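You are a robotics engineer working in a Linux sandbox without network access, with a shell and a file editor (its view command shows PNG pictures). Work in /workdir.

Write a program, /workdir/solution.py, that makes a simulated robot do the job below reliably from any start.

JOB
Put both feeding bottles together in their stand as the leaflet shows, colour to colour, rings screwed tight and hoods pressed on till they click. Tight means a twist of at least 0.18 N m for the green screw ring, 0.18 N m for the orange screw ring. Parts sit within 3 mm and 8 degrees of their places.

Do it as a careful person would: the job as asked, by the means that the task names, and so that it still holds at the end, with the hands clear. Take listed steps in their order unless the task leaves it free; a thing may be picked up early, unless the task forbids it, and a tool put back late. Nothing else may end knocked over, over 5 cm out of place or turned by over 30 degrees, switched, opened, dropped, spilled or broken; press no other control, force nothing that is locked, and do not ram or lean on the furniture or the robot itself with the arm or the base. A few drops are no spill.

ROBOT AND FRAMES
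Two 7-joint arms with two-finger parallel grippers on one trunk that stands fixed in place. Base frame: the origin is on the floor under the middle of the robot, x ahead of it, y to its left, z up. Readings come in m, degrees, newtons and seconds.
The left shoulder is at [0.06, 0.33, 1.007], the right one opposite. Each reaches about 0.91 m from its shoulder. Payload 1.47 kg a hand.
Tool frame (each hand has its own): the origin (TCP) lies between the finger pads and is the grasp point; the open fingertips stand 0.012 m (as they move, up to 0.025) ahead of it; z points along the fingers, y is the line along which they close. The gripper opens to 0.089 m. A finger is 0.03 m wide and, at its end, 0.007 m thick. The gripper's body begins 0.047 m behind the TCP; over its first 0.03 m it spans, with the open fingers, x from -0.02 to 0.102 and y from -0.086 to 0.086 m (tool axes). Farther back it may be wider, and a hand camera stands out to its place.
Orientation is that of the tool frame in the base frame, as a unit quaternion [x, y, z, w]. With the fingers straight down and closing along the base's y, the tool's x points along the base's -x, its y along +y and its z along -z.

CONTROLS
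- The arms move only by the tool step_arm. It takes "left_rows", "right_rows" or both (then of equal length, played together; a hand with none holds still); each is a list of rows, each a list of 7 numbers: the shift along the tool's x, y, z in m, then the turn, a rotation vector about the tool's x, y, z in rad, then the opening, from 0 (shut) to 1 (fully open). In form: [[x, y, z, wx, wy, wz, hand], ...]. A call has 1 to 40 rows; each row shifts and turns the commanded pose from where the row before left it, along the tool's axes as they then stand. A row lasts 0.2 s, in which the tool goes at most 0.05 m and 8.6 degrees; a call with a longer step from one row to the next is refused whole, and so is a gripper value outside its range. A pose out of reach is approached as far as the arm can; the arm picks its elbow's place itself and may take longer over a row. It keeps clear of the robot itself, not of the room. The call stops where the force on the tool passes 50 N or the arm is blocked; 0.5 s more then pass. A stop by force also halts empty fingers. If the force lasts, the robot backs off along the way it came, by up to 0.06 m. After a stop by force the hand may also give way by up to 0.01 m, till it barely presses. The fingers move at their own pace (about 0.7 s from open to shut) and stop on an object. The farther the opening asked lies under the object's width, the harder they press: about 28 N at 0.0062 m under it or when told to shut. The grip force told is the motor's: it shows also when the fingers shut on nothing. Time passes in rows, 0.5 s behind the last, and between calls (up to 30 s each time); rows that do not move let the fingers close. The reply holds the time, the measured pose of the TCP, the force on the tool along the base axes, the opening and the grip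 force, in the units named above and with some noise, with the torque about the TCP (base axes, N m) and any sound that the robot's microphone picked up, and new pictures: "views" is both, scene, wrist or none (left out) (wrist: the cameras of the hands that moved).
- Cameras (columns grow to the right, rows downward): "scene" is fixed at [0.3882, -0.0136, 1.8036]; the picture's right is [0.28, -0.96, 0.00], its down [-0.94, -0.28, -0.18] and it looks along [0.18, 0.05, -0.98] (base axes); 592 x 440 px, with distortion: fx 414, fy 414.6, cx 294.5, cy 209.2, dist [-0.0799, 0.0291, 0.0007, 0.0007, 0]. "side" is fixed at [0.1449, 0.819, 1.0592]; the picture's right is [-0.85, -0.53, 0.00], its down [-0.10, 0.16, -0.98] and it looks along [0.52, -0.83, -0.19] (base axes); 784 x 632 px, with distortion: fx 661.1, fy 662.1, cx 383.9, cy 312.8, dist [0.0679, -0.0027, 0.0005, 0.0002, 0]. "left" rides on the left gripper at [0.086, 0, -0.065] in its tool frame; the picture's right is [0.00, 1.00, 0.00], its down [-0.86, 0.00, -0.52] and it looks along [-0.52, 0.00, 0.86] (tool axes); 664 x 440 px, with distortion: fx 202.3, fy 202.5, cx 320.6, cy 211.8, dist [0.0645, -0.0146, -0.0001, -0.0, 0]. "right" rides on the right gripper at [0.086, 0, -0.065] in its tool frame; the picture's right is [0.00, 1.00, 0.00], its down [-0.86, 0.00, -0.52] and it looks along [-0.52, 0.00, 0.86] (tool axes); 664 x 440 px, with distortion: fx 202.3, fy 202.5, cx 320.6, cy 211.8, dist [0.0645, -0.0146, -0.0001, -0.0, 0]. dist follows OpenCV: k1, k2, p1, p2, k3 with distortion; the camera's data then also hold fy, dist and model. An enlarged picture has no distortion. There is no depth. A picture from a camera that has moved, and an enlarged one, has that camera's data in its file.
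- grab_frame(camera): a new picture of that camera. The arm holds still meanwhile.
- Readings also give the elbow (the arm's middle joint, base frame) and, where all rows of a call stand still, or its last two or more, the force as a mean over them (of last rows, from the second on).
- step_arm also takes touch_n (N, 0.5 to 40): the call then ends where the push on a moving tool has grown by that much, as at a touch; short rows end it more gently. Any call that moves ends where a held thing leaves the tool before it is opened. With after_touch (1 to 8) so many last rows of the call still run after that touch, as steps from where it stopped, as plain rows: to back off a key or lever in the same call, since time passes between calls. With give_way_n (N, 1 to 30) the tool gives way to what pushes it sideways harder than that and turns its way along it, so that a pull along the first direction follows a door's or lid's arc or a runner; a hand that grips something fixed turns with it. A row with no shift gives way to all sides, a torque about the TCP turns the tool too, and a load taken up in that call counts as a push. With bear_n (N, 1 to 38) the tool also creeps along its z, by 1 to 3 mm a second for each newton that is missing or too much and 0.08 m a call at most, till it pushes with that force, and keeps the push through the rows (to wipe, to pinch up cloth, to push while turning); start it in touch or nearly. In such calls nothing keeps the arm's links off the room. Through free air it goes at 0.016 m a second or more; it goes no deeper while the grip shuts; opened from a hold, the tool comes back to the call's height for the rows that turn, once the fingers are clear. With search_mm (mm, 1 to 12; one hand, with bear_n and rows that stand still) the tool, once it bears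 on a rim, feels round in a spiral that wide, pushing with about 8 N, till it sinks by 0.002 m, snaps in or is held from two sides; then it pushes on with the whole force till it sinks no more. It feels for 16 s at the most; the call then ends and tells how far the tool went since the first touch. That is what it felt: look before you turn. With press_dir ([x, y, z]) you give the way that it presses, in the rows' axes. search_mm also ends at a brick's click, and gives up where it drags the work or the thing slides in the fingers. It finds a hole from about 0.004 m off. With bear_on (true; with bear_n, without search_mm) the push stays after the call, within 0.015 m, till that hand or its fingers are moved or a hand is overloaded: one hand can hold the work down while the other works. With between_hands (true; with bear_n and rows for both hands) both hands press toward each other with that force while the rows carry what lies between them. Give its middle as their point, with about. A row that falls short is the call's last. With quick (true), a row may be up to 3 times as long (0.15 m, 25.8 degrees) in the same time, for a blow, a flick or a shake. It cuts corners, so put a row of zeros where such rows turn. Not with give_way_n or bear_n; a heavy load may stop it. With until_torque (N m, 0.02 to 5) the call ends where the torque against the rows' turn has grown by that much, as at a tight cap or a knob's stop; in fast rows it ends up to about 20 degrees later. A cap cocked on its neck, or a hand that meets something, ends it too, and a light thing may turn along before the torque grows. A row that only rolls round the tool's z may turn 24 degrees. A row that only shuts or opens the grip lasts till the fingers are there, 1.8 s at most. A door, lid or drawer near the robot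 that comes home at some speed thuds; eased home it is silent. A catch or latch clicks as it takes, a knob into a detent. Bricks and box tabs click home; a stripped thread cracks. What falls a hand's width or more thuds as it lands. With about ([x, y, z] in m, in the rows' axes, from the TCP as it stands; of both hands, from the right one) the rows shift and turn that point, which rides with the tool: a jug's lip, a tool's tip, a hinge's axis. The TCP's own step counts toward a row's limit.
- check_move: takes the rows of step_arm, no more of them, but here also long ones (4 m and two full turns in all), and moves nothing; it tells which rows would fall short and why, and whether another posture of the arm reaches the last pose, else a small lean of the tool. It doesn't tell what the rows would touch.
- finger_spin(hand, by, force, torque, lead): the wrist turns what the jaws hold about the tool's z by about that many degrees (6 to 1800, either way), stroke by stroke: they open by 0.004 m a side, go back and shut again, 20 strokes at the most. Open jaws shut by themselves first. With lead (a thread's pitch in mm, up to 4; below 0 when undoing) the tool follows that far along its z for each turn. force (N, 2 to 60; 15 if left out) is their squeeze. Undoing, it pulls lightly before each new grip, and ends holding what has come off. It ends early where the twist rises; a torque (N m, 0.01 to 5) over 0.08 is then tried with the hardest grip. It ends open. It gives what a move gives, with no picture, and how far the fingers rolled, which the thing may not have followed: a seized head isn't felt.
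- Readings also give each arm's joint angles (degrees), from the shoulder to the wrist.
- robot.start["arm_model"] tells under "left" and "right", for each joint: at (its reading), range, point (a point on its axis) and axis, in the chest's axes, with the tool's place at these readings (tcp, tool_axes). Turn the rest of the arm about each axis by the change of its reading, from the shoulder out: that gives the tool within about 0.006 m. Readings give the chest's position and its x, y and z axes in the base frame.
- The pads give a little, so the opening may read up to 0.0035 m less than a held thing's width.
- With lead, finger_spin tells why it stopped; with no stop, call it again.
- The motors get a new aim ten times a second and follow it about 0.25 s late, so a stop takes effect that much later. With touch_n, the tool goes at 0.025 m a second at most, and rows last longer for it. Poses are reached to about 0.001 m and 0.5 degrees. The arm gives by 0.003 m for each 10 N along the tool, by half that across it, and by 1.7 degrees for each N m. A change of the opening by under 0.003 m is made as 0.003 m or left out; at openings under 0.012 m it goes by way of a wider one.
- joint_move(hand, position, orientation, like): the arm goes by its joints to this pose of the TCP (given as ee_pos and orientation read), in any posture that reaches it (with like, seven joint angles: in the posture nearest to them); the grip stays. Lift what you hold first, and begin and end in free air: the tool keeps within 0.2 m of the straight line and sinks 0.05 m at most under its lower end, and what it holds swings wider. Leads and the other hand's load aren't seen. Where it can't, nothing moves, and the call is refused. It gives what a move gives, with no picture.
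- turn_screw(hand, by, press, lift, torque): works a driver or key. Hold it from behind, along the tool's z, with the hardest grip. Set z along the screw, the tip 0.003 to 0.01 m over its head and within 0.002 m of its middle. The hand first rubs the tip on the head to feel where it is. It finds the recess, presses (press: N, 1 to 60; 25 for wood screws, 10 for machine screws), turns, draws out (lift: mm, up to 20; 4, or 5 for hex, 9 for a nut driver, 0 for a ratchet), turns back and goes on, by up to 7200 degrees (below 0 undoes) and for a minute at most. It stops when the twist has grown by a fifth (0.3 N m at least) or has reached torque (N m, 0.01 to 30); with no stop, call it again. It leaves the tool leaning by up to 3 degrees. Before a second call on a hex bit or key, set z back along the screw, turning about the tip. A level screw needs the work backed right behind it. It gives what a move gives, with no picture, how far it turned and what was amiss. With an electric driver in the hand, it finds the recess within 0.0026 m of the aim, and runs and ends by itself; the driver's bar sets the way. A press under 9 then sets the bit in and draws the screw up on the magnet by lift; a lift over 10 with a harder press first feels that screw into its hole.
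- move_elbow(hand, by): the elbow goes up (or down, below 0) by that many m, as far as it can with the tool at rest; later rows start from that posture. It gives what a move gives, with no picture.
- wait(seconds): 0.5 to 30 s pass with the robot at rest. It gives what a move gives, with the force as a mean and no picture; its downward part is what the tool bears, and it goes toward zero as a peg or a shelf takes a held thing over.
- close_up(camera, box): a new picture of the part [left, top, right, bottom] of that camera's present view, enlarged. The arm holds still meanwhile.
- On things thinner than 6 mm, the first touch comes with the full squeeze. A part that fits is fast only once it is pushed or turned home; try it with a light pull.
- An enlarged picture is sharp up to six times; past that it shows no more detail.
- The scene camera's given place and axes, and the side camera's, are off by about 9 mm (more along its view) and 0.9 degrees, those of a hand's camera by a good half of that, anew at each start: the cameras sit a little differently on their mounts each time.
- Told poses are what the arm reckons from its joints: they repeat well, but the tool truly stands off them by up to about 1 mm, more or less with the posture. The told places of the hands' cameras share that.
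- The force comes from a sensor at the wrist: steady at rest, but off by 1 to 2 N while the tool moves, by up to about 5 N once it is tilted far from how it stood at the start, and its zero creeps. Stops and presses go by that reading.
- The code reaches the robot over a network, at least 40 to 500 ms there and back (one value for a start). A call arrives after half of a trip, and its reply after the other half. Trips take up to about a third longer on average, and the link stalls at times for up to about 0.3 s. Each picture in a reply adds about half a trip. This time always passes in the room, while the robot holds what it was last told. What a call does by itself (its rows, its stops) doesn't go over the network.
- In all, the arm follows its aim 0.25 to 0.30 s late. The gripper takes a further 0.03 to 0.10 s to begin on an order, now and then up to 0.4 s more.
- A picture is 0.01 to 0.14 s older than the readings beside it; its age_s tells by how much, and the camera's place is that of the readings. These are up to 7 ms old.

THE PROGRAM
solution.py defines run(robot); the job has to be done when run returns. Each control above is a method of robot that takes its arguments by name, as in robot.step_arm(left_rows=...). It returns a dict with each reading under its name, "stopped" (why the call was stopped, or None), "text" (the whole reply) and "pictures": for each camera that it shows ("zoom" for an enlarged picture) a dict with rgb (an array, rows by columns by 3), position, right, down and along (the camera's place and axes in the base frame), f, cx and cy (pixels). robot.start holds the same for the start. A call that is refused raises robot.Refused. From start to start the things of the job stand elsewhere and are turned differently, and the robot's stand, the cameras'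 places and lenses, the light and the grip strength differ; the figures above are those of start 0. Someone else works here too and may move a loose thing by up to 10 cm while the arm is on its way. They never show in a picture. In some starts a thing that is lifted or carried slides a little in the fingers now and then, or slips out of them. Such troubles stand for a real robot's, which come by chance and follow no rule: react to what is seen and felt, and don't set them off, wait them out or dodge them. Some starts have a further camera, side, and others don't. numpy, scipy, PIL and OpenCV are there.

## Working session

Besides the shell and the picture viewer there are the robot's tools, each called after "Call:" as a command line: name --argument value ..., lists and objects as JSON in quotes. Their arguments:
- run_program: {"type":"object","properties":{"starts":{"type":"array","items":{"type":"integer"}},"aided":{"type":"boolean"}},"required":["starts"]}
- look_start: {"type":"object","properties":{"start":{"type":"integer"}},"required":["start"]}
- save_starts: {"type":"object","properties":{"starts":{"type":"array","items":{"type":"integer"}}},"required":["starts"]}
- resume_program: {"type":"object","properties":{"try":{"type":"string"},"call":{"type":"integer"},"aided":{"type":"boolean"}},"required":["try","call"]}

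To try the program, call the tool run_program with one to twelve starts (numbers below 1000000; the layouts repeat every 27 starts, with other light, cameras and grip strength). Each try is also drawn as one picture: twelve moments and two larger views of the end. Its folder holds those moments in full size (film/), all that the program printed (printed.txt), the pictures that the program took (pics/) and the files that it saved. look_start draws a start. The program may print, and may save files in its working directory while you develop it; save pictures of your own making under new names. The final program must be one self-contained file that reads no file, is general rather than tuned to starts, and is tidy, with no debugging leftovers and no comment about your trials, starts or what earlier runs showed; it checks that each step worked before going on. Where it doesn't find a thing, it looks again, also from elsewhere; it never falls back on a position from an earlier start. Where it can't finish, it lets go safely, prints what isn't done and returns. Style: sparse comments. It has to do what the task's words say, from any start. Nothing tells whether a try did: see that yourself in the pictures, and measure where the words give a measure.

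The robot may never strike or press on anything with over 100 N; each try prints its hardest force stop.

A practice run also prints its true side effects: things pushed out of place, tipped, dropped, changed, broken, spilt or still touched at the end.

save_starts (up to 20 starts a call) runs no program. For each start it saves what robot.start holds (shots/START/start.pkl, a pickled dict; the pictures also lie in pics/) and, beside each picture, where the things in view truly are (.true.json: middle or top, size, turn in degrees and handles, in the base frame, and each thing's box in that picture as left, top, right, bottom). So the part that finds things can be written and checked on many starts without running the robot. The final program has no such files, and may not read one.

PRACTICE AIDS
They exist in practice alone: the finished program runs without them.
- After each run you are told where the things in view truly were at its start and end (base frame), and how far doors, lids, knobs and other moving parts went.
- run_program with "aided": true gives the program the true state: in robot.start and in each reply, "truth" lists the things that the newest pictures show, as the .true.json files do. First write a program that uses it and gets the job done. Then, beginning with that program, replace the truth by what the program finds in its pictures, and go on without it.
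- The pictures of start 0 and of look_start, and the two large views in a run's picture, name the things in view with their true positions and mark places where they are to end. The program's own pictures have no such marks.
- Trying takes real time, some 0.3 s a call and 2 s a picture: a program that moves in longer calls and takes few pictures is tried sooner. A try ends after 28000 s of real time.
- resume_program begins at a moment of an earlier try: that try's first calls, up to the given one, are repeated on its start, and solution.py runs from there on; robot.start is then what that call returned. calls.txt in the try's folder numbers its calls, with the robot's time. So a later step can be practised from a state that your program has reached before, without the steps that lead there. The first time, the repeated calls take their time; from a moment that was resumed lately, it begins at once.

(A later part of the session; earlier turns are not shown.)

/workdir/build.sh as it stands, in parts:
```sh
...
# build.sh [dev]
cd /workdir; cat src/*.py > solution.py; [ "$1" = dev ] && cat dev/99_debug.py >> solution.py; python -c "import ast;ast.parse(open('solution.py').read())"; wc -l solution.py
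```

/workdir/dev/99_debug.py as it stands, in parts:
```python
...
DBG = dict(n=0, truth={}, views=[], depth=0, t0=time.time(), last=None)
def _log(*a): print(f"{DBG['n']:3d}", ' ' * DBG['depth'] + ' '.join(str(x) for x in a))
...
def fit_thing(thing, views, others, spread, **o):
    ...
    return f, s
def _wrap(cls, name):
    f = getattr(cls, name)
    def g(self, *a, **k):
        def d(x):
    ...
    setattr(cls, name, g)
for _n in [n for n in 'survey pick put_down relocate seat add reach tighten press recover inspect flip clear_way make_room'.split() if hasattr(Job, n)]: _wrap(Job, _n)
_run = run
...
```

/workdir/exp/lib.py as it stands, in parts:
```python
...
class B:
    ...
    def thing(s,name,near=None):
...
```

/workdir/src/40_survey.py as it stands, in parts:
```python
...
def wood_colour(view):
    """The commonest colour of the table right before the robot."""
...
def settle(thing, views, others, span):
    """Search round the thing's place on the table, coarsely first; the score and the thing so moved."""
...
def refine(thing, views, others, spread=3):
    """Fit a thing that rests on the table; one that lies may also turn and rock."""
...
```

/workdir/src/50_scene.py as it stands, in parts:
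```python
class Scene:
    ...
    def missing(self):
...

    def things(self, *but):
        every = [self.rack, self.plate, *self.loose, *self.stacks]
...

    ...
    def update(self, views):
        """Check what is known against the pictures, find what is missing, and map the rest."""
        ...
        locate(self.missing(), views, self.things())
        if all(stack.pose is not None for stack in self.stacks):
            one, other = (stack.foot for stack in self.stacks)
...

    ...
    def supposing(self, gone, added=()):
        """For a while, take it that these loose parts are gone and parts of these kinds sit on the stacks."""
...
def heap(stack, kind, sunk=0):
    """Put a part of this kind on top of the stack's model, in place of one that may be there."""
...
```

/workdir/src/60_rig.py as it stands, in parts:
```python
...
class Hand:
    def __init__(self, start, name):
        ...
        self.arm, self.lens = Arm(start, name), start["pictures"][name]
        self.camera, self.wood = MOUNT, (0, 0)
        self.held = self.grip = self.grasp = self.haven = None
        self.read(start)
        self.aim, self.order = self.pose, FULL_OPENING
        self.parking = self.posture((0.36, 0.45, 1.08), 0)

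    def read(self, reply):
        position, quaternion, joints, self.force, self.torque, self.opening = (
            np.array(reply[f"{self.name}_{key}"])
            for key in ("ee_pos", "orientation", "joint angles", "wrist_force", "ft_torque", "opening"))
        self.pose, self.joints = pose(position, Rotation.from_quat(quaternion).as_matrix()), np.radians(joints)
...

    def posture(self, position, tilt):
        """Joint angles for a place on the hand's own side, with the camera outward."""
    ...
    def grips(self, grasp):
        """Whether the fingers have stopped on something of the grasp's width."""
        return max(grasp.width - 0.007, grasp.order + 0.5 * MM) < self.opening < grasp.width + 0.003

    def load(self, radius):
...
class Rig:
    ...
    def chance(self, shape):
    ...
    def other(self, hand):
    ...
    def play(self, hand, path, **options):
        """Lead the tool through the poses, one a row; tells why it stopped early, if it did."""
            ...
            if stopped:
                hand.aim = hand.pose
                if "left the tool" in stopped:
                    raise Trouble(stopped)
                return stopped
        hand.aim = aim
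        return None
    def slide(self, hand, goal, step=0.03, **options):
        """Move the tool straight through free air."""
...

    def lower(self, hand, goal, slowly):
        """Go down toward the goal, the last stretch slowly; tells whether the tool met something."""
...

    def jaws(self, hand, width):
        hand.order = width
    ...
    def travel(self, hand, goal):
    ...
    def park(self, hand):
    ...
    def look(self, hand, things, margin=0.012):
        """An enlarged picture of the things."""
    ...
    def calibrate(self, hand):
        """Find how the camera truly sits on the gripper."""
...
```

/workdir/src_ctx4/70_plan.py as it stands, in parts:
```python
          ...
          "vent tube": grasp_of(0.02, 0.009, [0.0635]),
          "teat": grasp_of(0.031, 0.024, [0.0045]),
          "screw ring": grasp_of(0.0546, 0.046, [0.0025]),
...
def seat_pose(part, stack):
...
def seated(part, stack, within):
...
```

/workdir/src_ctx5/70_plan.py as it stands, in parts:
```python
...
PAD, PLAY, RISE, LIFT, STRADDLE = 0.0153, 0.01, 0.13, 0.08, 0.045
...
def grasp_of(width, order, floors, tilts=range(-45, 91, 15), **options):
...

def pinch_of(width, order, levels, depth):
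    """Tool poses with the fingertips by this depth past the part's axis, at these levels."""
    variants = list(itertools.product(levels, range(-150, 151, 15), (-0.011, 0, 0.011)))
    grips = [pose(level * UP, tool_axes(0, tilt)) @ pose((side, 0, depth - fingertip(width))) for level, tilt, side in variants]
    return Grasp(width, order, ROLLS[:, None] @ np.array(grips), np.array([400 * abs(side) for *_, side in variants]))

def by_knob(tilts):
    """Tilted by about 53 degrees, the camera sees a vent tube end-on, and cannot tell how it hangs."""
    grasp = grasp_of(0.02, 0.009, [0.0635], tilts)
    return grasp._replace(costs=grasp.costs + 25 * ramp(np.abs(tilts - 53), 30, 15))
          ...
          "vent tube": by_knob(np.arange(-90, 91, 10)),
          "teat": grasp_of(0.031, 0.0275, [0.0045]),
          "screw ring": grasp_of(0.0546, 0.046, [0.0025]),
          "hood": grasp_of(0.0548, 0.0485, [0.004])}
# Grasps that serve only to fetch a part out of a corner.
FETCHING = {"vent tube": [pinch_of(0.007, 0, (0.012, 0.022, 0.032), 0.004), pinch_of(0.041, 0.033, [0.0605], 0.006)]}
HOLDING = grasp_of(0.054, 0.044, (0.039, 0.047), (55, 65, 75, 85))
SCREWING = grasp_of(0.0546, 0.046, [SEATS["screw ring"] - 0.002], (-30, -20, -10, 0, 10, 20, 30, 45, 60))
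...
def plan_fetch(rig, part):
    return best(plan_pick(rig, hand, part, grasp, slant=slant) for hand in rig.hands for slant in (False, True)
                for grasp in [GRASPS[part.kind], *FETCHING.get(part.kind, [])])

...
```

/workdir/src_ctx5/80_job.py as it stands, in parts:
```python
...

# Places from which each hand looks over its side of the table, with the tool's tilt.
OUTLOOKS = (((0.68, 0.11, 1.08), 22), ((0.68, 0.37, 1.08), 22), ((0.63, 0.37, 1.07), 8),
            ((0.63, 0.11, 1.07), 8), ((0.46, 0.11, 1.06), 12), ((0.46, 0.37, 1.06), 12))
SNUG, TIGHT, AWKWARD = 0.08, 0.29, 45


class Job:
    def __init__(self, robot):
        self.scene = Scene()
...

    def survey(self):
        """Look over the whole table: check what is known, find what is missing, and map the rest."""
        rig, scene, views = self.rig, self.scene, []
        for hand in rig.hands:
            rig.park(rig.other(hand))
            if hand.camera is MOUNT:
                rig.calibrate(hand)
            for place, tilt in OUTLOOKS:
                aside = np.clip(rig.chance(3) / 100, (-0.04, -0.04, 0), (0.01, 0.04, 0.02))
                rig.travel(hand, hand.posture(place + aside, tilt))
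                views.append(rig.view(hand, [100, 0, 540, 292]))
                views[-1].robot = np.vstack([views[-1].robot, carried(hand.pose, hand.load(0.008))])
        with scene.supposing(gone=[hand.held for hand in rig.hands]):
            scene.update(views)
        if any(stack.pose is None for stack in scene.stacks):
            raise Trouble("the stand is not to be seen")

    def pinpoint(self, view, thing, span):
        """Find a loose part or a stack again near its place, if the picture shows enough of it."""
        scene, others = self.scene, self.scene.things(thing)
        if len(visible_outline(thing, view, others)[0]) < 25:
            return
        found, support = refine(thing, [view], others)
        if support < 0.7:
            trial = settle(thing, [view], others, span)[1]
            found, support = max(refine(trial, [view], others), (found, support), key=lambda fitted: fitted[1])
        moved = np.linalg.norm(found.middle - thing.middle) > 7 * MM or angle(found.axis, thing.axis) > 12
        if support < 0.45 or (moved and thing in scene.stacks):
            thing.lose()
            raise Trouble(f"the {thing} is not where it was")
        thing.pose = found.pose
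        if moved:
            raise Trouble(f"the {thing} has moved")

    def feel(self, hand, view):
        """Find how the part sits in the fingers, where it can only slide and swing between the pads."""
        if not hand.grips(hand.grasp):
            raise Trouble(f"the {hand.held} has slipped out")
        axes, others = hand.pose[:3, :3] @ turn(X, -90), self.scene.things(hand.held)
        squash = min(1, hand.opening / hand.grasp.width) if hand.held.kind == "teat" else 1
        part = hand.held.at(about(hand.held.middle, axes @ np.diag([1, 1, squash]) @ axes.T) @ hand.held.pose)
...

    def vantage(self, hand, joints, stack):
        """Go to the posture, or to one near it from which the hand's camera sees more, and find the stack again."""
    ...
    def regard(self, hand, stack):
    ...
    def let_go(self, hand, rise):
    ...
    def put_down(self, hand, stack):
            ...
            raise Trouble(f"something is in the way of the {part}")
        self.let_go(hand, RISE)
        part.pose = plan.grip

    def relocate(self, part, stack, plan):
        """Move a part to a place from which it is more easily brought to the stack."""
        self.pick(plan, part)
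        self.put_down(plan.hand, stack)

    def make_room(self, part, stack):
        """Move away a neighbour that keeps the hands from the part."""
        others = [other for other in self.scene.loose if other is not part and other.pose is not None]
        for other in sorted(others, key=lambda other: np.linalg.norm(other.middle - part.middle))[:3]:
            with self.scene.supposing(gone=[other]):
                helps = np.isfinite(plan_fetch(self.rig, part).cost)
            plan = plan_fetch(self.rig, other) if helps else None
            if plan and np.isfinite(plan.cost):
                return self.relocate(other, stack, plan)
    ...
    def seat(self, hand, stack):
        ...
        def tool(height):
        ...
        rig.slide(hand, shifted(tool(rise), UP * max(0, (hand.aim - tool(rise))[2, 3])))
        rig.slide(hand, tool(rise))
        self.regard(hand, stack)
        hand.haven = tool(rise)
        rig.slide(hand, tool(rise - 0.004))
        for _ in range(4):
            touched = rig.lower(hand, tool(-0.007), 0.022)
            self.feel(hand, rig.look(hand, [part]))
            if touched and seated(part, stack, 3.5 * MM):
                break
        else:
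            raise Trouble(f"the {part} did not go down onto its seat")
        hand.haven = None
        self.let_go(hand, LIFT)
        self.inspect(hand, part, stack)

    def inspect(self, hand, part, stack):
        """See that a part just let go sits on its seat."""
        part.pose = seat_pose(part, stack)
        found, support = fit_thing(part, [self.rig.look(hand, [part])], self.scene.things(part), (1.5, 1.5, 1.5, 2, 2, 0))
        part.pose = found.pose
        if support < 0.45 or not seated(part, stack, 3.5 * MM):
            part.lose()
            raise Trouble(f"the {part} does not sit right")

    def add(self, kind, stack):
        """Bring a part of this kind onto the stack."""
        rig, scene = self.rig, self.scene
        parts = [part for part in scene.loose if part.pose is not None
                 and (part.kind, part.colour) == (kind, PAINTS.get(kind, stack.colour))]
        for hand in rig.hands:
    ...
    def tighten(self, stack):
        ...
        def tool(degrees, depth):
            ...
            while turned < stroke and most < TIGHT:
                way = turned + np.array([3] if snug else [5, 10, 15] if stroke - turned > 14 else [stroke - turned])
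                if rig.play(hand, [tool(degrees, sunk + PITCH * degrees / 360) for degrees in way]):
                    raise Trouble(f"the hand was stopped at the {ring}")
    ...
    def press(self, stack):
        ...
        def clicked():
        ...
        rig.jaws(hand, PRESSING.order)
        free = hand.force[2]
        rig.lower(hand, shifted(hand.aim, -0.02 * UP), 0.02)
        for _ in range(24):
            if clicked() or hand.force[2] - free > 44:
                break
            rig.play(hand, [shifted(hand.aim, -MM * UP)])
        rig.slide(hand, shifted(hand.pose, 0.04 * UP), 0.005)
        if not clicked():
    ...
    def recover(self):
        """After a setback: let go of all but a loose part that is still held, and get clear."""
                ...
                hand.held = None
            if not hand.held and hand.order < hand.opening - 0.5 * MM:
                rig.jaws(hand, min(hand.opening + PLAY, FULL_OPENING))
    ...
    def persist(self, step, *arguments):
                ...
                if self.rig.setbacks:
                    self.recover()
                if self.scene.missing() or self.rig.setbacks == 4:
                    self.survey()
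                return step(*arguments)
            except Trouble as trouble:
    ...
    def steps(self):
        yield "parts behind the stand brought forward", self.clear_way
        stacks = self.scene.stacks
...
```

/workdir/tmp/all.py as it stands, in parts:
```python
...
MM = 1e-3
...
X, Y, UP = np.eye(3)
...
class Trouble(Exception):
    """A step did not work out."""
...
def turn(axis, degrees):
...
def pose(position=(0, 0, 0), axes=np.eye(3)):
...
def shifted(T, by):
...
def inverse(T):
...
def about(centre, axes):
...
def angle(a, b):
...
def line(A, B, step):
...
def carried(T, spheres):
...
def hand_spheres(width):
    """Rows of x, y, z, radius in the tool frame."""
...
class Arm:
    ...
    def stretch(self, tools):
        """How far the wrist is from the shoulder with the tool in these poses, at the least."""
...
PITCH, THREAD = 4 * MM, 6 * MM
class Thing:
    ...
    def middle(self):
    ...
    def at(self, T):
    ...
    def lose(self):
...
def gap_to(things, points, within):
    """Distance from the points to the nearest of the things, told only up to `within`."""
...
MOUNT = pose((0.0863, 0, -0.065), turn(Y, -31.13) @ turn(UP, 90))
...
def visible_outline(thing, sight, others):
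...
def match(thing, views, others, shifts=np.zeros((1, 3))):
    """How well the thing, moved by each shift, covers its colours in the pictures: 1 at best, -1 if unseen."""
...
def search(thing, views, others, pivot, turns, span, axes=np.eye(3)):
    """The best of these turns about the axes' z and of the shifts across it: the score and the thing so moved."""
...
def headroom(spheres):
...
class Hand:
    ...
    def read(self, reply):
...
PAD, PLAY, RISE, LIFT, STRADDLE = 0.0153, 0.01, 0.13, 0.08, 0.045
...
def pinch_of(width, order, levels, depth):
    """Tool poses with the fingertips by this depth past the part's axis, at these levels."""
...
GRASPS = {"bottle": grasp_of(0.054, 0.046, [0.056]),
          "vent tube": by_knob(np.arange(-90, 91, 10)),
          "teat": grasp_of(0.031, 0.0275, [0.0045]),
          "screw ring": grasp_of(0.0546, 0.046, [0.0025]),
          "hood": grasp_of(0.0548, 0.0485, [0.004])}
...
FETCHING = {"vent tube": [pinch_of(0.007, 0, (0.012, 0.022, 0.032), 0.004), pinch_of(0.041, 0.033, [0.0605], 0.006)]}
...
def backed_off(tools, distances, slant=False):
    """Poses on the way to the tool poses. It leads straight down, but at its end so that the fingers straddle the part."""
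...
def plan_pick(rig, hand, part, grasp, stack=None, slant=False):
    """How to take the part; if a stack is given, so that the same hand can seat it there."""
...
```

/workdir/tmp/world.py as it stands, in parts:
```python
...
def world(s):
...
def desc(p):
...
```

```bash
cd /workdir; cat > tmp/t33.py <<'E'
exec(open('/workdir/tmp/world.py').read())
rig,sc=world(1); p=max((t for t in sc.loose if t.kind=='vent tube'),key=lambda t:t.middle[0]); hand=rig.hands[0]; print(p.foot,p.axis,sc.rack.foot,sc.rack.pose[:3,0])
for gi,g in enumerate([GRASPS['vent tube'],*FETCHING['vent tube']]):
  for slant in (False,True):
    tools=(p.pose@g.grips).reshape(-1,4,4); lean=angle(tools[:,:3,2],-UP); st=hand.arm.stretch(tools); ok=(lean<100)&(abs(tools[:,2,1])<.8)&(st<.68); tools=tools[ok]; lean=lean[ok]; st=st[ok]
    shut=carried(tools,hand_spheres(g.width)); swept=carried(backed_off(tools,RISE*np.linspace(0,1,9)**1.7,slant),hand_spheres(g.width+PLAY))
    room=np.minimum(sc.room(swept,[p],.012).min(0),sc.room(shut,[p],.012)); head=np.minimum(headroom(shut),headroom(swept[0])); gr=(gap_to([p],swept[...,:3],swept[...,3]+MM)-swept[...,3]).min((0,2))
    m=np.min([room,3*head,gr+MM],0); k=np.argsort(-m)[:4]
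    print(gi,slant,[('room %.1f head %.1f gr %.1f st %.3f lean %.0f'%(room[i]/MM,head[i]/MM,gr[i]/MM,st[i],lean[i])) for i in k])
    good=m>1.5*MM
    if good.any(): print('   n',good.sum(),'least stretch',st[good].min())
E
python tmp/t33.py
```

```text
[0.74 0.45 0.74] [ 0.45 -0.85  0.28] [0.71 0.36 0.74] [0.17 0.98 0.  ]
0 False ['room -3.6 head 10.0 gr 1.0 st 0.675 lean 14', 'room -5.6 head 11.9 gr 1.0 st 0.655 lean 4', 'room -5.6 head 11.9 gr 1.0 st 0.655 lean 4', 'room -6.9 head 11.0 gr 1.0 st 0.637 lean 6']
0 True ['room -1.8 head -1.0 gr 1.0 st 0.655 lean 41', 'room -3.6 head 10.0 gr 1.0 st 0.675 lean 14', 'room -5.6 head 11.9 gr 1.0 st 0.655 lean 4', 'room -5.6 head 11.9 gr 1.0 st 0.655 lean 4']
1 False ['room 0.4 head 2.5 gr 1.0 st 0.650 lean 63', 'room 0.3 head -0.0 gr 1.0 st 0.595 lean 31', 'room 0.3 head -0.0 gr 1.0 st 0.595 lean 31', 'room 0.5 head -0.1 gr 1.0 st 0.664 lean 35']
1 True ['room 0.4 head 2.5 gr 1.0 st 0.650 lean 63', 'room 0.3 head -0.0 gr 1.0 st 0.595 lean 31', 'room 0.3 head -0.0 gr 1.0 st 0.595 lean 31', 'room 0.5 head -0.1 gr 1.0 st 0.664 lean 35']
2 False ['room -8.4 head 0.2 gr 1.0 st 0.680 lean 22', 'room -8.4 head 0.2 gr 1.0 st 0.680 lean 22', 'room -9.0 head 6.0 gr 1.0 st 0.649 lean 63', 'room -9.1 head 7.0 gr 1.0 st 0.671 lean 14']
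2 True ['room -8.5 head 0.2 gr 1.0 st 0.680 lean 22', 'room -8.5 head 0.2 gr 1.0 st 0.680 lean 22', 'room -9.0 head 6.0 gr 1.0 st 0.649 lean 63', 'room -9.1 head 7.0 gr 1.0 st 0.671 lean 14']
```

```bash
cd /workdir; cat > tmp/t34.py <<'E'
exec(open('/workdir/tmp/world.py').read())
rig,sc=world(1); p=max((t for t in sc.loose if t.kind=='vent tube'),key=lambda t:t.middle[0]); hand=rig.hands[0]
for level in (.003,.007,.012,.018):
  for depth in (.002,.004):
    g=pinch_of(.008,0,(level,),depth)
    tools=(p.pose@g.grips).reshape(-1,4,4); lean=angle(tools[:,:3,2],-UP); st=hand.arm.stretch(tools); ok=(lean<100)&(abs(tools[:,2,1])<.8)&(st<.66); tools=tools[ok]; lean=lean[ok]; st=st[ok]
    shut=carried(tools,hand_spheres(g.width)); swept=carried(backed_off(tools,RISE*np.linspace(0,1,9)**1.7,False),hand_spheres(g.width+PLAY))
    room=np.minimum(sc.room(swept,[p],.012).min(0),sc.room(shut,[p],.012)); head=np.minimum(headroom(shut),headroom(swept[0])); gr=(gap_to([p],swept[...,:3],swept[...,3]+MM)-swept[...,3]).min((0,2))
    m=np.min([room,3*head+MM,gr*9],0); k=np.argsort(-m)[:3]
    print(level,depth,[('room %.1f head %.1f st %.3f lean %.0f'%(room[i]/MM,head[i]/MM,st[i],lean[i])) for i in k],desc(plan_pick(rig,hand,p,g)))
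E
python tmp/t34.py
```

```text
0.003 0.002 ['room 3.6 head -0.2 st 0.617 lean 1', 'room 3.6 head -0.2 st 0.617 lean 1', 'room 7.6 head -0.8 st 0.594 lean 31'] -
0.003 0.004 ['room -2.8 head -2.2 st 0.605 lean 16', 'room -2.8 head -2.2 st 0.605 lean 16', 'room 2.8 head -2.2 st 0.617 lean 1'] -
0.007 0.002 ['room 4.6 head 0.3 st 0.594 lean 31', 'room 4.6 head 0.3 st 0.594 lean 31', 'room 7.8 head -0.2 st 0.592 lean 46'] -
0.007 0.004 ['room -0.2 head -1.1 st 0.618 lean 1', 'room -0.2 head -1.1 st 0.618 lean 1', 'room 3.7 head -1.4 st 0.595 lean 31'] -
0.012 0.002 ['room 4.0 head 1.2 st 0.592 lean 46', 'room 8.1 head 0.7 st 0.599 lean 61', 'room 0.8 head 1.7 st 0.595 lean 31'] l w8 t135 c62
0.012 0.004 ['room 2.9 head -0.2 st 0.593 lean 46', 'room 6.7 head -0.2 st 0.599 lean 61', 'room -0.1 head 0.0 st 0.595 lean 31'] -
0.018 0.002 ['room 3.5 head 2.4 st 0.599 lean 61', 'room 3.1 head -0.1 st 0.655 lean 48', 'room -0.5 head 2.9 st 0.593 lean 46'] l w8 t135 c55
0.018 0.004 ['room 2.1 head 1.4 st 0.599 lean 61', 'room -1.1 head 1.5 st 0.593 lean 46', 'room -2.0 head 1.7 st 0.596 lean 31'] l w8 t135 c80
```

```bash
cd /workdir; for s in 78 81 85; do awk '/> press/{n++} n==1' runs/024_start$s/printed.txt | grep -E "step_|press|TROUBLE" | sed -E 's/\[.stopped in row ([0-9]+).*/TOUCH\1/; s/ +/ /g; s/\. step_//; s/Tz.*op//' | awk 'NR<=1||(NR>5&&NR%3==0&&NR<34)' | cut -c1-100; done
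```

```text
905 > press green stack
913  l 22 [773.5 154.1 949.1] F [0. 0.6 1.1] ped in row 22 (left hand): the force on the tool change
916  l 1 [773.7 154.1 949. ] F [-0.1 0.5 4.4] s so far: 1']
919  l 1 [773.5 153.9 948.9] F [0.3 0.5 7.4] s so far: 1']
922  l 1 [773.4 154.2 948.9] F [0. 0.4 9.9] s so far: 1']
925  l 1 [774.2 154.1 948.9] F [-0.3 0.4 12.6] s so far: 1']
928  l 1 [774.3 154.1 948.9] F [-0.2 0.6 15.1] s so far: 1']
931  l 1 [774.9 153.7 948.8] F [-0.6 0.8 17.9] s so far: 1']
934  l 1 [775.2 153.7 948.7] F [-1.1 1. 21.5] s so far: 1']
937  l 1 [775.3 153.6 948.7] F [-1.5 1.1 23.3] s so far: 1']
838 > press green stack
846  l 22 [704.4 87.3 949.7] F [-0.1 -0.4 -1. ]  12.9 0.1 TOUCH21
849  l 1 [704.1 87.1 949.6] F [ 0. -0.5 2.8]  12.9 0.0 
852  l 1 [704.5 86.8 949.5] F [-0.4 -0.2 6. ]  12.9 0.0 
855  l 1 [705.1 87.4 949.4] F [-0.2 -0.8 8.3]  12.9 0.0 
858  l 1 [705.1 87.3 949.3] F [-0.3 -0.5 11.1]  12.9 0.1 
861  l 1 [706. 86.8 949.5] F [-0.2 0.1 14.1]  12.9 0.1 
864  l 1 [705.7 87. 948.1] F [-0.9 0. 16.2]  12.9 0.1 ['heard: snap']
871  l 15 [640.9 240.8 824.2] F [ 0.2 -0.8 -1.7]  65.1 0.1 
875  l 2 [641.2 240.7 768.8] F [-0.1 -0.3 -1.3]  55.7 26.7 
883  l 1 [697.1 -1.6 980.8] F [ 0. 0. -2.1]  55.7 27.3 
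637 > press green stack
645  l 22 [633.9 93.3 946.8] F [-0.4 -0.8 0.9]  13.2 0.0 TOUCH21
648  l 1 [634. 93.2 946.7] F [-1.1 -0.6 5.3]  13.2 0.1 
651  l 1 [634. 93.1 946.6] F [-1.2 0.2 8.9]  13.2 0.1 
654  l 1 [635.1 93. 946.7] F [-2.2 0.6 12.3]  13.2 0.0 
657  l 1 [635.3 93.2 946.6] F [-3.1 0.3 15.9]  13.2 0.1 
660  l 1 [635.3 93.1 946.5] F [-3.5 0.5 19.6]  13.2 0.1 
663  l 1 [636. 92.4 946.6] F [-4.5 1.3 23.3]  13.2 0.1 
666  l 1 [636.1 92.5 946.4] F [-4.8 1.8 26.8]  13.2 0.2 
669  l 1 [636. 92.7 945.5] F [-5.2 1.5 28.9]  13.2 0.8 ['heard: snap']
675  l 15 [398.2 146.4 821.9] F [-0.4 -0.4 0.3]  65.2 0.1 
```

```bash
cd /workdir; python - <<'E'
def sub(f,*pairs):
    s=open(f).read()
    for a,b in pairs:
        assert s.count(a)==1,(f,a,s.count(a)); s=s.replace(a,b)
    open(f,'w').write(s)
def span(f,a,b,new):
    s=open(f).read(); i=s.index(a); j=s.index(b,i) if b else len(s); open(f,'w').write(s[:i]+new+s[j:])
open('tmp/ed.py','w').write('''def sub(f,*pairs):
    s=open(f).read()
    for a,b in pairs:
        assert s.count(a)==1,(f,a,s.count(a)); s=s.replace(a,b)
    open(f,'w').write(s)
def span(f,a,b,new):
    s=open(f).read(); i=s.index(a); j=s.index(b,i) if b else len(s); open(f,'w').write(s[:i]+new+s[j:])
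''')
R='src/60_rig.py'
sub(R,('''        self.camera, self.wood = MOUNT, (0, 0)
''','''        self.camera, self.wood = MOUNT, (0, 0)
'''),
('''        self.parking = self.posture((0.36, 0.45, 1.08), 0)

''','''        self.aside, self.over_table = self.posture((0.36, 0.45, 1.08), 0), self.posture((0.45, 0.28, 1.03), 0)

    @property
    def parking(self):
        return self.over_table if self.held else self.aside

'''),
('''        position, quaternion, joints, self.force, self.torque, self.opening = (
            np.array(reply[f"{self.name}_{key}"])
            for key in ("ee_pos", "orientation", "joint angles", "wrist_force", "ft_torque", "opening"))''',
'''        position, quaternion, joints, self.force, self.torque, self.opening, self.pinch = (
            np.array(reply[f"{self.name}_{key}"])
            for key in ("ee_pos", "orientation", "joint angles", "wrist_force", "ft_torque", "opening", "grasp_force"))'''),
('''        return max(grasp.width - 0.007, grasp.order + 0.5 * MM) < self.opening < grasp.width + 0.003''',
'''        return self.pinch > 0.8 and max(grasp.width - 0.007, 0.003) < self.opening < grasp.width + 0.003'''))
span(R,"    def lower(self","    def jaws(",'''    def lower(self, hand, goal, slowly, stir=0):
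        """Go down toward the goal, the last stretch slowly and in circles of this radius; tells whether it met something."""
        above = shifted(goal, UP * min(slowly, (hand.aim - goal)[2, 3] + stir))
        last = line(above, goal, MM / 3 if stir else MM)
        last = shifted(last, stir * turn(UP, 45 * np.arange(len(last)))[:, 0])
        return bool(self.play(hand, np.concatenate([line(hand.aim, above, 4 * MM), last]), touch_n=3.5))

''')
P='src/70_plan.py'
sub(P,("range(-150, 151, 15), (-0.011","range(-165, 181, 15), (-0.011"),
("grasp_of(0.02, 0.009, [0.0635], tilts)","grasp_of(0.021, 0.01, [0.064], tilts)"),
("grasp_of(0.031, 0.0275, [0.0045])","grasp_of(0.031, 0.024, [0.0045])"),
("np.array([400 * abs(side) for *_, side in variants]))","np.array([cost + 400 * abs(side) for *_, side in variants]))"),
("def pinch_of(width, order, levels, depth):","def pinch_of(width, order, levels, depth, cost=0):"))
span(P,"# Grasps that serve only","HOLDING =",'''# Grasps that serve only to fetch a part out of a corner, or to turn it over.
FETCHING = {"bottle": [pinch_of(0.054, 0.046, (0.03, 0.06), 0.012, 10)],
            "vent tube": [pinch_of(0.008, 0, (0.012, 0.022, 0.032), 0.004), pinch_of(0.041, 0.033, [0.0605], 0.006),
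                          pinch_of(0.008, 0, (0.008, 0.013, 0.018, 0.025), 0.0015, 10)],
            "teat": [pinch_of(0.031, 0.024, [0.009], 0.006, 10)],
            "screw ring": [pinch_of(0.0546, 0.046, [0.006], 0.007, 10)],
            "hood": [pinch_of(0.0548, 0.0485, (0.006, 0.02), 0.01, 10)]}
''')
sub(P,("*FETCHING.get(part.kind, [])]","*FETCHING[part.kind]]"))
J='src/80_job.py'
span(J,"# Places from which each hand","class Job",'''# Places from which each hand looks over its side of the table, with the tool's tilt.
OUTLOOKS = (((0.46, 0.11, 1.06), 12), ((0.63, 0.11, 1.07), 8), ((0.68, 0.11, 1.08), 22),
            ((0.68, 0.37, 1.08), 22), ((0.63, 0.37, 1.07), 8), ((0.46, 0.37, 1.06), 12))
WIDE = [100, 0, 540, 292]
SNUG, TIGHT, AWKWARD = 0.08, 0.29, 45


''')
span(J,"    def survey(self):","    def vantage(",'''    def survey(self):
        """Look over the whole table: check what is known, find what is missing, and map the rest."""
        rig, scene, views = self.rig, self.scene, []
        for hand in rig.hands:
            if hand.held and scene.has_stand():
                self.put_down(hand, scene.stacks[0])
        for hand in rig.hands:
            rig.park(rig.other(hand))
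            if hand.camera is MOUNT:
                camera = rig.calibrate(hand)
                rig.travel(hand, hand.posture(*OUTLOOKS[0]))
                hand.wood, hand.camera = wood_colour(rig.view(hand, WIDE)), camera
            for place, tilt in OUTLOOKS[:3 if hand.held else None]:
                aside = np.clip(rig.chance(3) / 100, (-0.04, -0.04, 0), (0.01, 0.04, 0.02))
                rig.travel(hand, hand.posture(place + aside, tilt))
                views.append(rig.view(hand, WIDE))
                views[-1].robot = np.vstack([views[-1].robot, carried(hand.pose, hand.load(0.008))])
        with scene.supposing(gone=[hand.held for hand in rig.hands]):
            scene.update(views)
        if not scene.has_stand():
            raise Trouble("the stand is not to be seen")

    def pinpoint(self, view, thing, span):
        """Find a loose part or a stack again near its place, if the picture shows enough of it."""
        scene, others = self.scene, self.scene.things(thing)
        if len(visible_outline(thing, view, others)[0]) < 25:
            return
        found, support = refine(thing, [view], others)
        if support < 0.8:
            trial = settle(thing, [view], others, span)[1]
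            found, support = max(refine(trial, [view], others), (found, support), key=lambda fitted: fitted[1])
        moved = np.linalg.norm(found.middle - thing.middle) > 7 * MM or angle(found.axis, thing.axis) > 12
        if support < 0.5 or (moved and thing in scene.stacks):
            thing.lose()
            raise Trouble(f"the {thing} is not where it was")
        thing.pose = found.pose
        if moved:
            raise Trouble(f"the {thing} has moved")

    def feel(self, hand, view):
        """Find how the part sits in the fingers, where it can only slide and swing between the pads."""
        if not hand.grips(hand.grasp):
            raise Trouble(f"the {hand.held} has slipped out")
        axes, others = hand.pose[:3, :3] @ turn(X, -90), self.scene.things(hand.held)
        squash = min(1, hand.opening / hand.grasp.width) if hand.held.kind == "teat" else 1
        part = hand.held.at(about(hand.held.middle, axes @ np.diag([1, 1, squash]) @ axes.T) @ hand.held.pose)

        def evidence(trial, support):
            return len(visible_outline(trial, view, others)[0]) * (support - 0.45) - 0.15 * angle(trial.axis, part.axis)

        found, support = fit_thing(part, [view], others, (0.5, 0.5, 0.3, 0.3, 0.3, 1), axes=axes, spans=(1, 0.6))
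        pivot = hand.pose[:3, 3] + 0.015 * hand.pose[:3, 2]
        for swing, enough in ((0, 0.9), (32, 0.75), (96, 0.6)):
            if support < enough:
                trial = part
                for turns, span in ((range(-swing, swing + 1, 8), 0.02), ((-4, 0, 4), 0.005)) if swing else ():
                    trial = search(trial, [view], others, pivot, turns, span, axes)[1]
                trial, more = fit_thing(trial, [view], others, (3, 3, 0.5, 0.3, 0.3, 8), axes=axes)
                if evidence(trial, more) > evidence(found, support) + 3 + swing / 20:
                    found, support = trial, more
        if support < 0.45:
            raise Trouble(f"the {part} is not seen in the fingers")
        hand.held.pose = found.pose @ inverse(part.pose) @ hand.held.pose
        hand.grip = inverse(hand.pose) @ hand.held.pose

''')
span(J,"        rig.slide(hand, tool(rise))\n        self.regard","    def add(",'''        rig.slide(hand, tool(rise))
        if part.kind == "teat":
            # Squeezed oval, it would catch on the vent tube's knob.
            rig.jaws(hand, hand.grasp.width - 3.5 * MM)
        self.regard(hand, stack)
        hand.haven = tool(rise)
        rig.slide(hand, tool(rise - 0.004))
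        for stir in (0, 0.8, 1.2, 1.6, 1.2, 2):
            touched = rig.lower(hand, tool(-0.007), 0.022, stir * MM)
            self.feel(hand, rig.look(hand, [part]))
            if touched and seated(part, stack, 3 * MM):
                break
        else:
            raise Trouble(f"the {part} did not go down onto its seat")
        hand.haven = None
        self.let_go(hand, LIFT)
        self.inspect(hand, part, stack)

    def inspect(self, hand, part, stack):
        """See that a part just let go sits on its seat."""
        part.pose = seat_pose(part, stack)
        views, others = [self.rig.look(hand, [part])], self.scene.things(part)
        found, support = fit_thing(part, views, others, (1.5, 1.5, 1.5, 2, 2, 0))
        part.pose = found.pose
        if rating(match(part, views, others)[0], support, views) < 0.09 or not seated(part, stack, 3.5 * MM):
            part.lose()
            raise Trouble(f"the {part} does not sit right")

''')
sub(J,('''                way = turned + np.array([3] if snug else [5, 10, 15] if stroke - turned > 14 else [stroke - turned])
''','''                ahead = min(3 if snug else 15, int(stroke - turned))
                way = turned + np.linspace(0, ahead, 2 + ahead // 6)[1:]
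'''),
('''        self.let_go(hand, RISE)
        rig.park(hand)
        self.let_go(holder, RISE + 0.02)
''','''        self.let_go(hand, RISE)
        sunk = self.gauge(hand, stack)
        rig.park(hand)
        self.let_go(holder, RISE + 0.02)
        heap(stack, ring.kind, THREAD if sunk > THREAD / 2 else sunk)
        if sunk < THREAD / 2:
            raise Trouble(f"the {ring} stands too high")

    def gauge(self, hand, stack):
        """How far the ring is seen to have gone down its thread."""
        view, depths, supports = self.rig.look(hand, [stack]), np.linspace(THREAD, 0, 4), []
        for depth in depths:
            heap(stack, "screw ring", depth)
            supports.append(refine(stack, [view], self.scene.things(stack))[1])
        return depths[np.argmax(supports)]
'''),
('''        free = hand.force[2]
''','''        free = hand.force
'''),
('''        for _ in range(24):
            if clicked() or hand.force[2] - free > 44:
                break
            rig.play(hand, [shifted(hand.aim, -MM * UP)])
''','''        for _ in range(40):
            push = hand.force - free
            if clicked() or push[2] > 46:
                break
            rig.play(hand, [shifted(hand.aim, np.append(np.clip(0.3 * push[:2], -1, 1), -2) * MM)])
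'''),
('''            if not hand.held and hand.order < hand.opening - 0.5 * MM:''','''            if not hand.held and hand.pinch > 0.8:'''),
('''                hand.aim = hand.pose

    def persist''','''                hand.aim = hand.pose
            if np.linalg.norm((hand.pose - rig.other(hand).pose)[:3, 3]) < 0.3:
                rig.park(hand)

    def persist'''),
('''                    self.recover()
                if self.scene.missing() or self.rig.setbacks == 4:
                    self.survey()
''','''                    self.recover()
                    if step != self.survey and (self.scene.missing() or self.rig.setbacks == 4):
                        self.survey()
'''),
('''        yield "parts behind''','''        yield "table looked over", self.survey
        yield "parts behind'''))
sub('src/50_scene.py',("        if all(stack.pose is not None for stack in self.stacks):","        if self.has_stand():"),
('''    def things(self, *but):''','''    def has_stand(self):
        return all(stack.pose is not None for stack in self.stacks)

    def things(self, *but):'''))
D='dev/99_debug.py'
sub(D,("def _wrap(cls, name):",'''_rating = rating
def rating(score, support, views):
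    r = _rating(score, support, views)
    if DBG.get('in') == 'inspect': _log('rating %.2f score %.2f' % (r, score))
    return r
def _wrap(cls, name):'''),("inspect flip","inspect gauge flip"))
E
./build.sh dev; (python tmp/t20.py 1 3 & python tmp/t20.py 16 0; wait)
```

```text
1801 solution.py
16 13s v(0.82,-0.24):-|F r w41 t-75 c39; v(0.80,-0.03):-|F r w8 t90 c53;
1 13s v(0.76,0.42):-|F l w8 t135 c60;
0 10s v(0.82,0.34):l w21 t-50 c60|F l w8 t-60 c10;
3 16s v(0.85,0.31):-|F l w41 t-60 c9; t(0.79,0.06):-|F lS w31 t15 c71;
```

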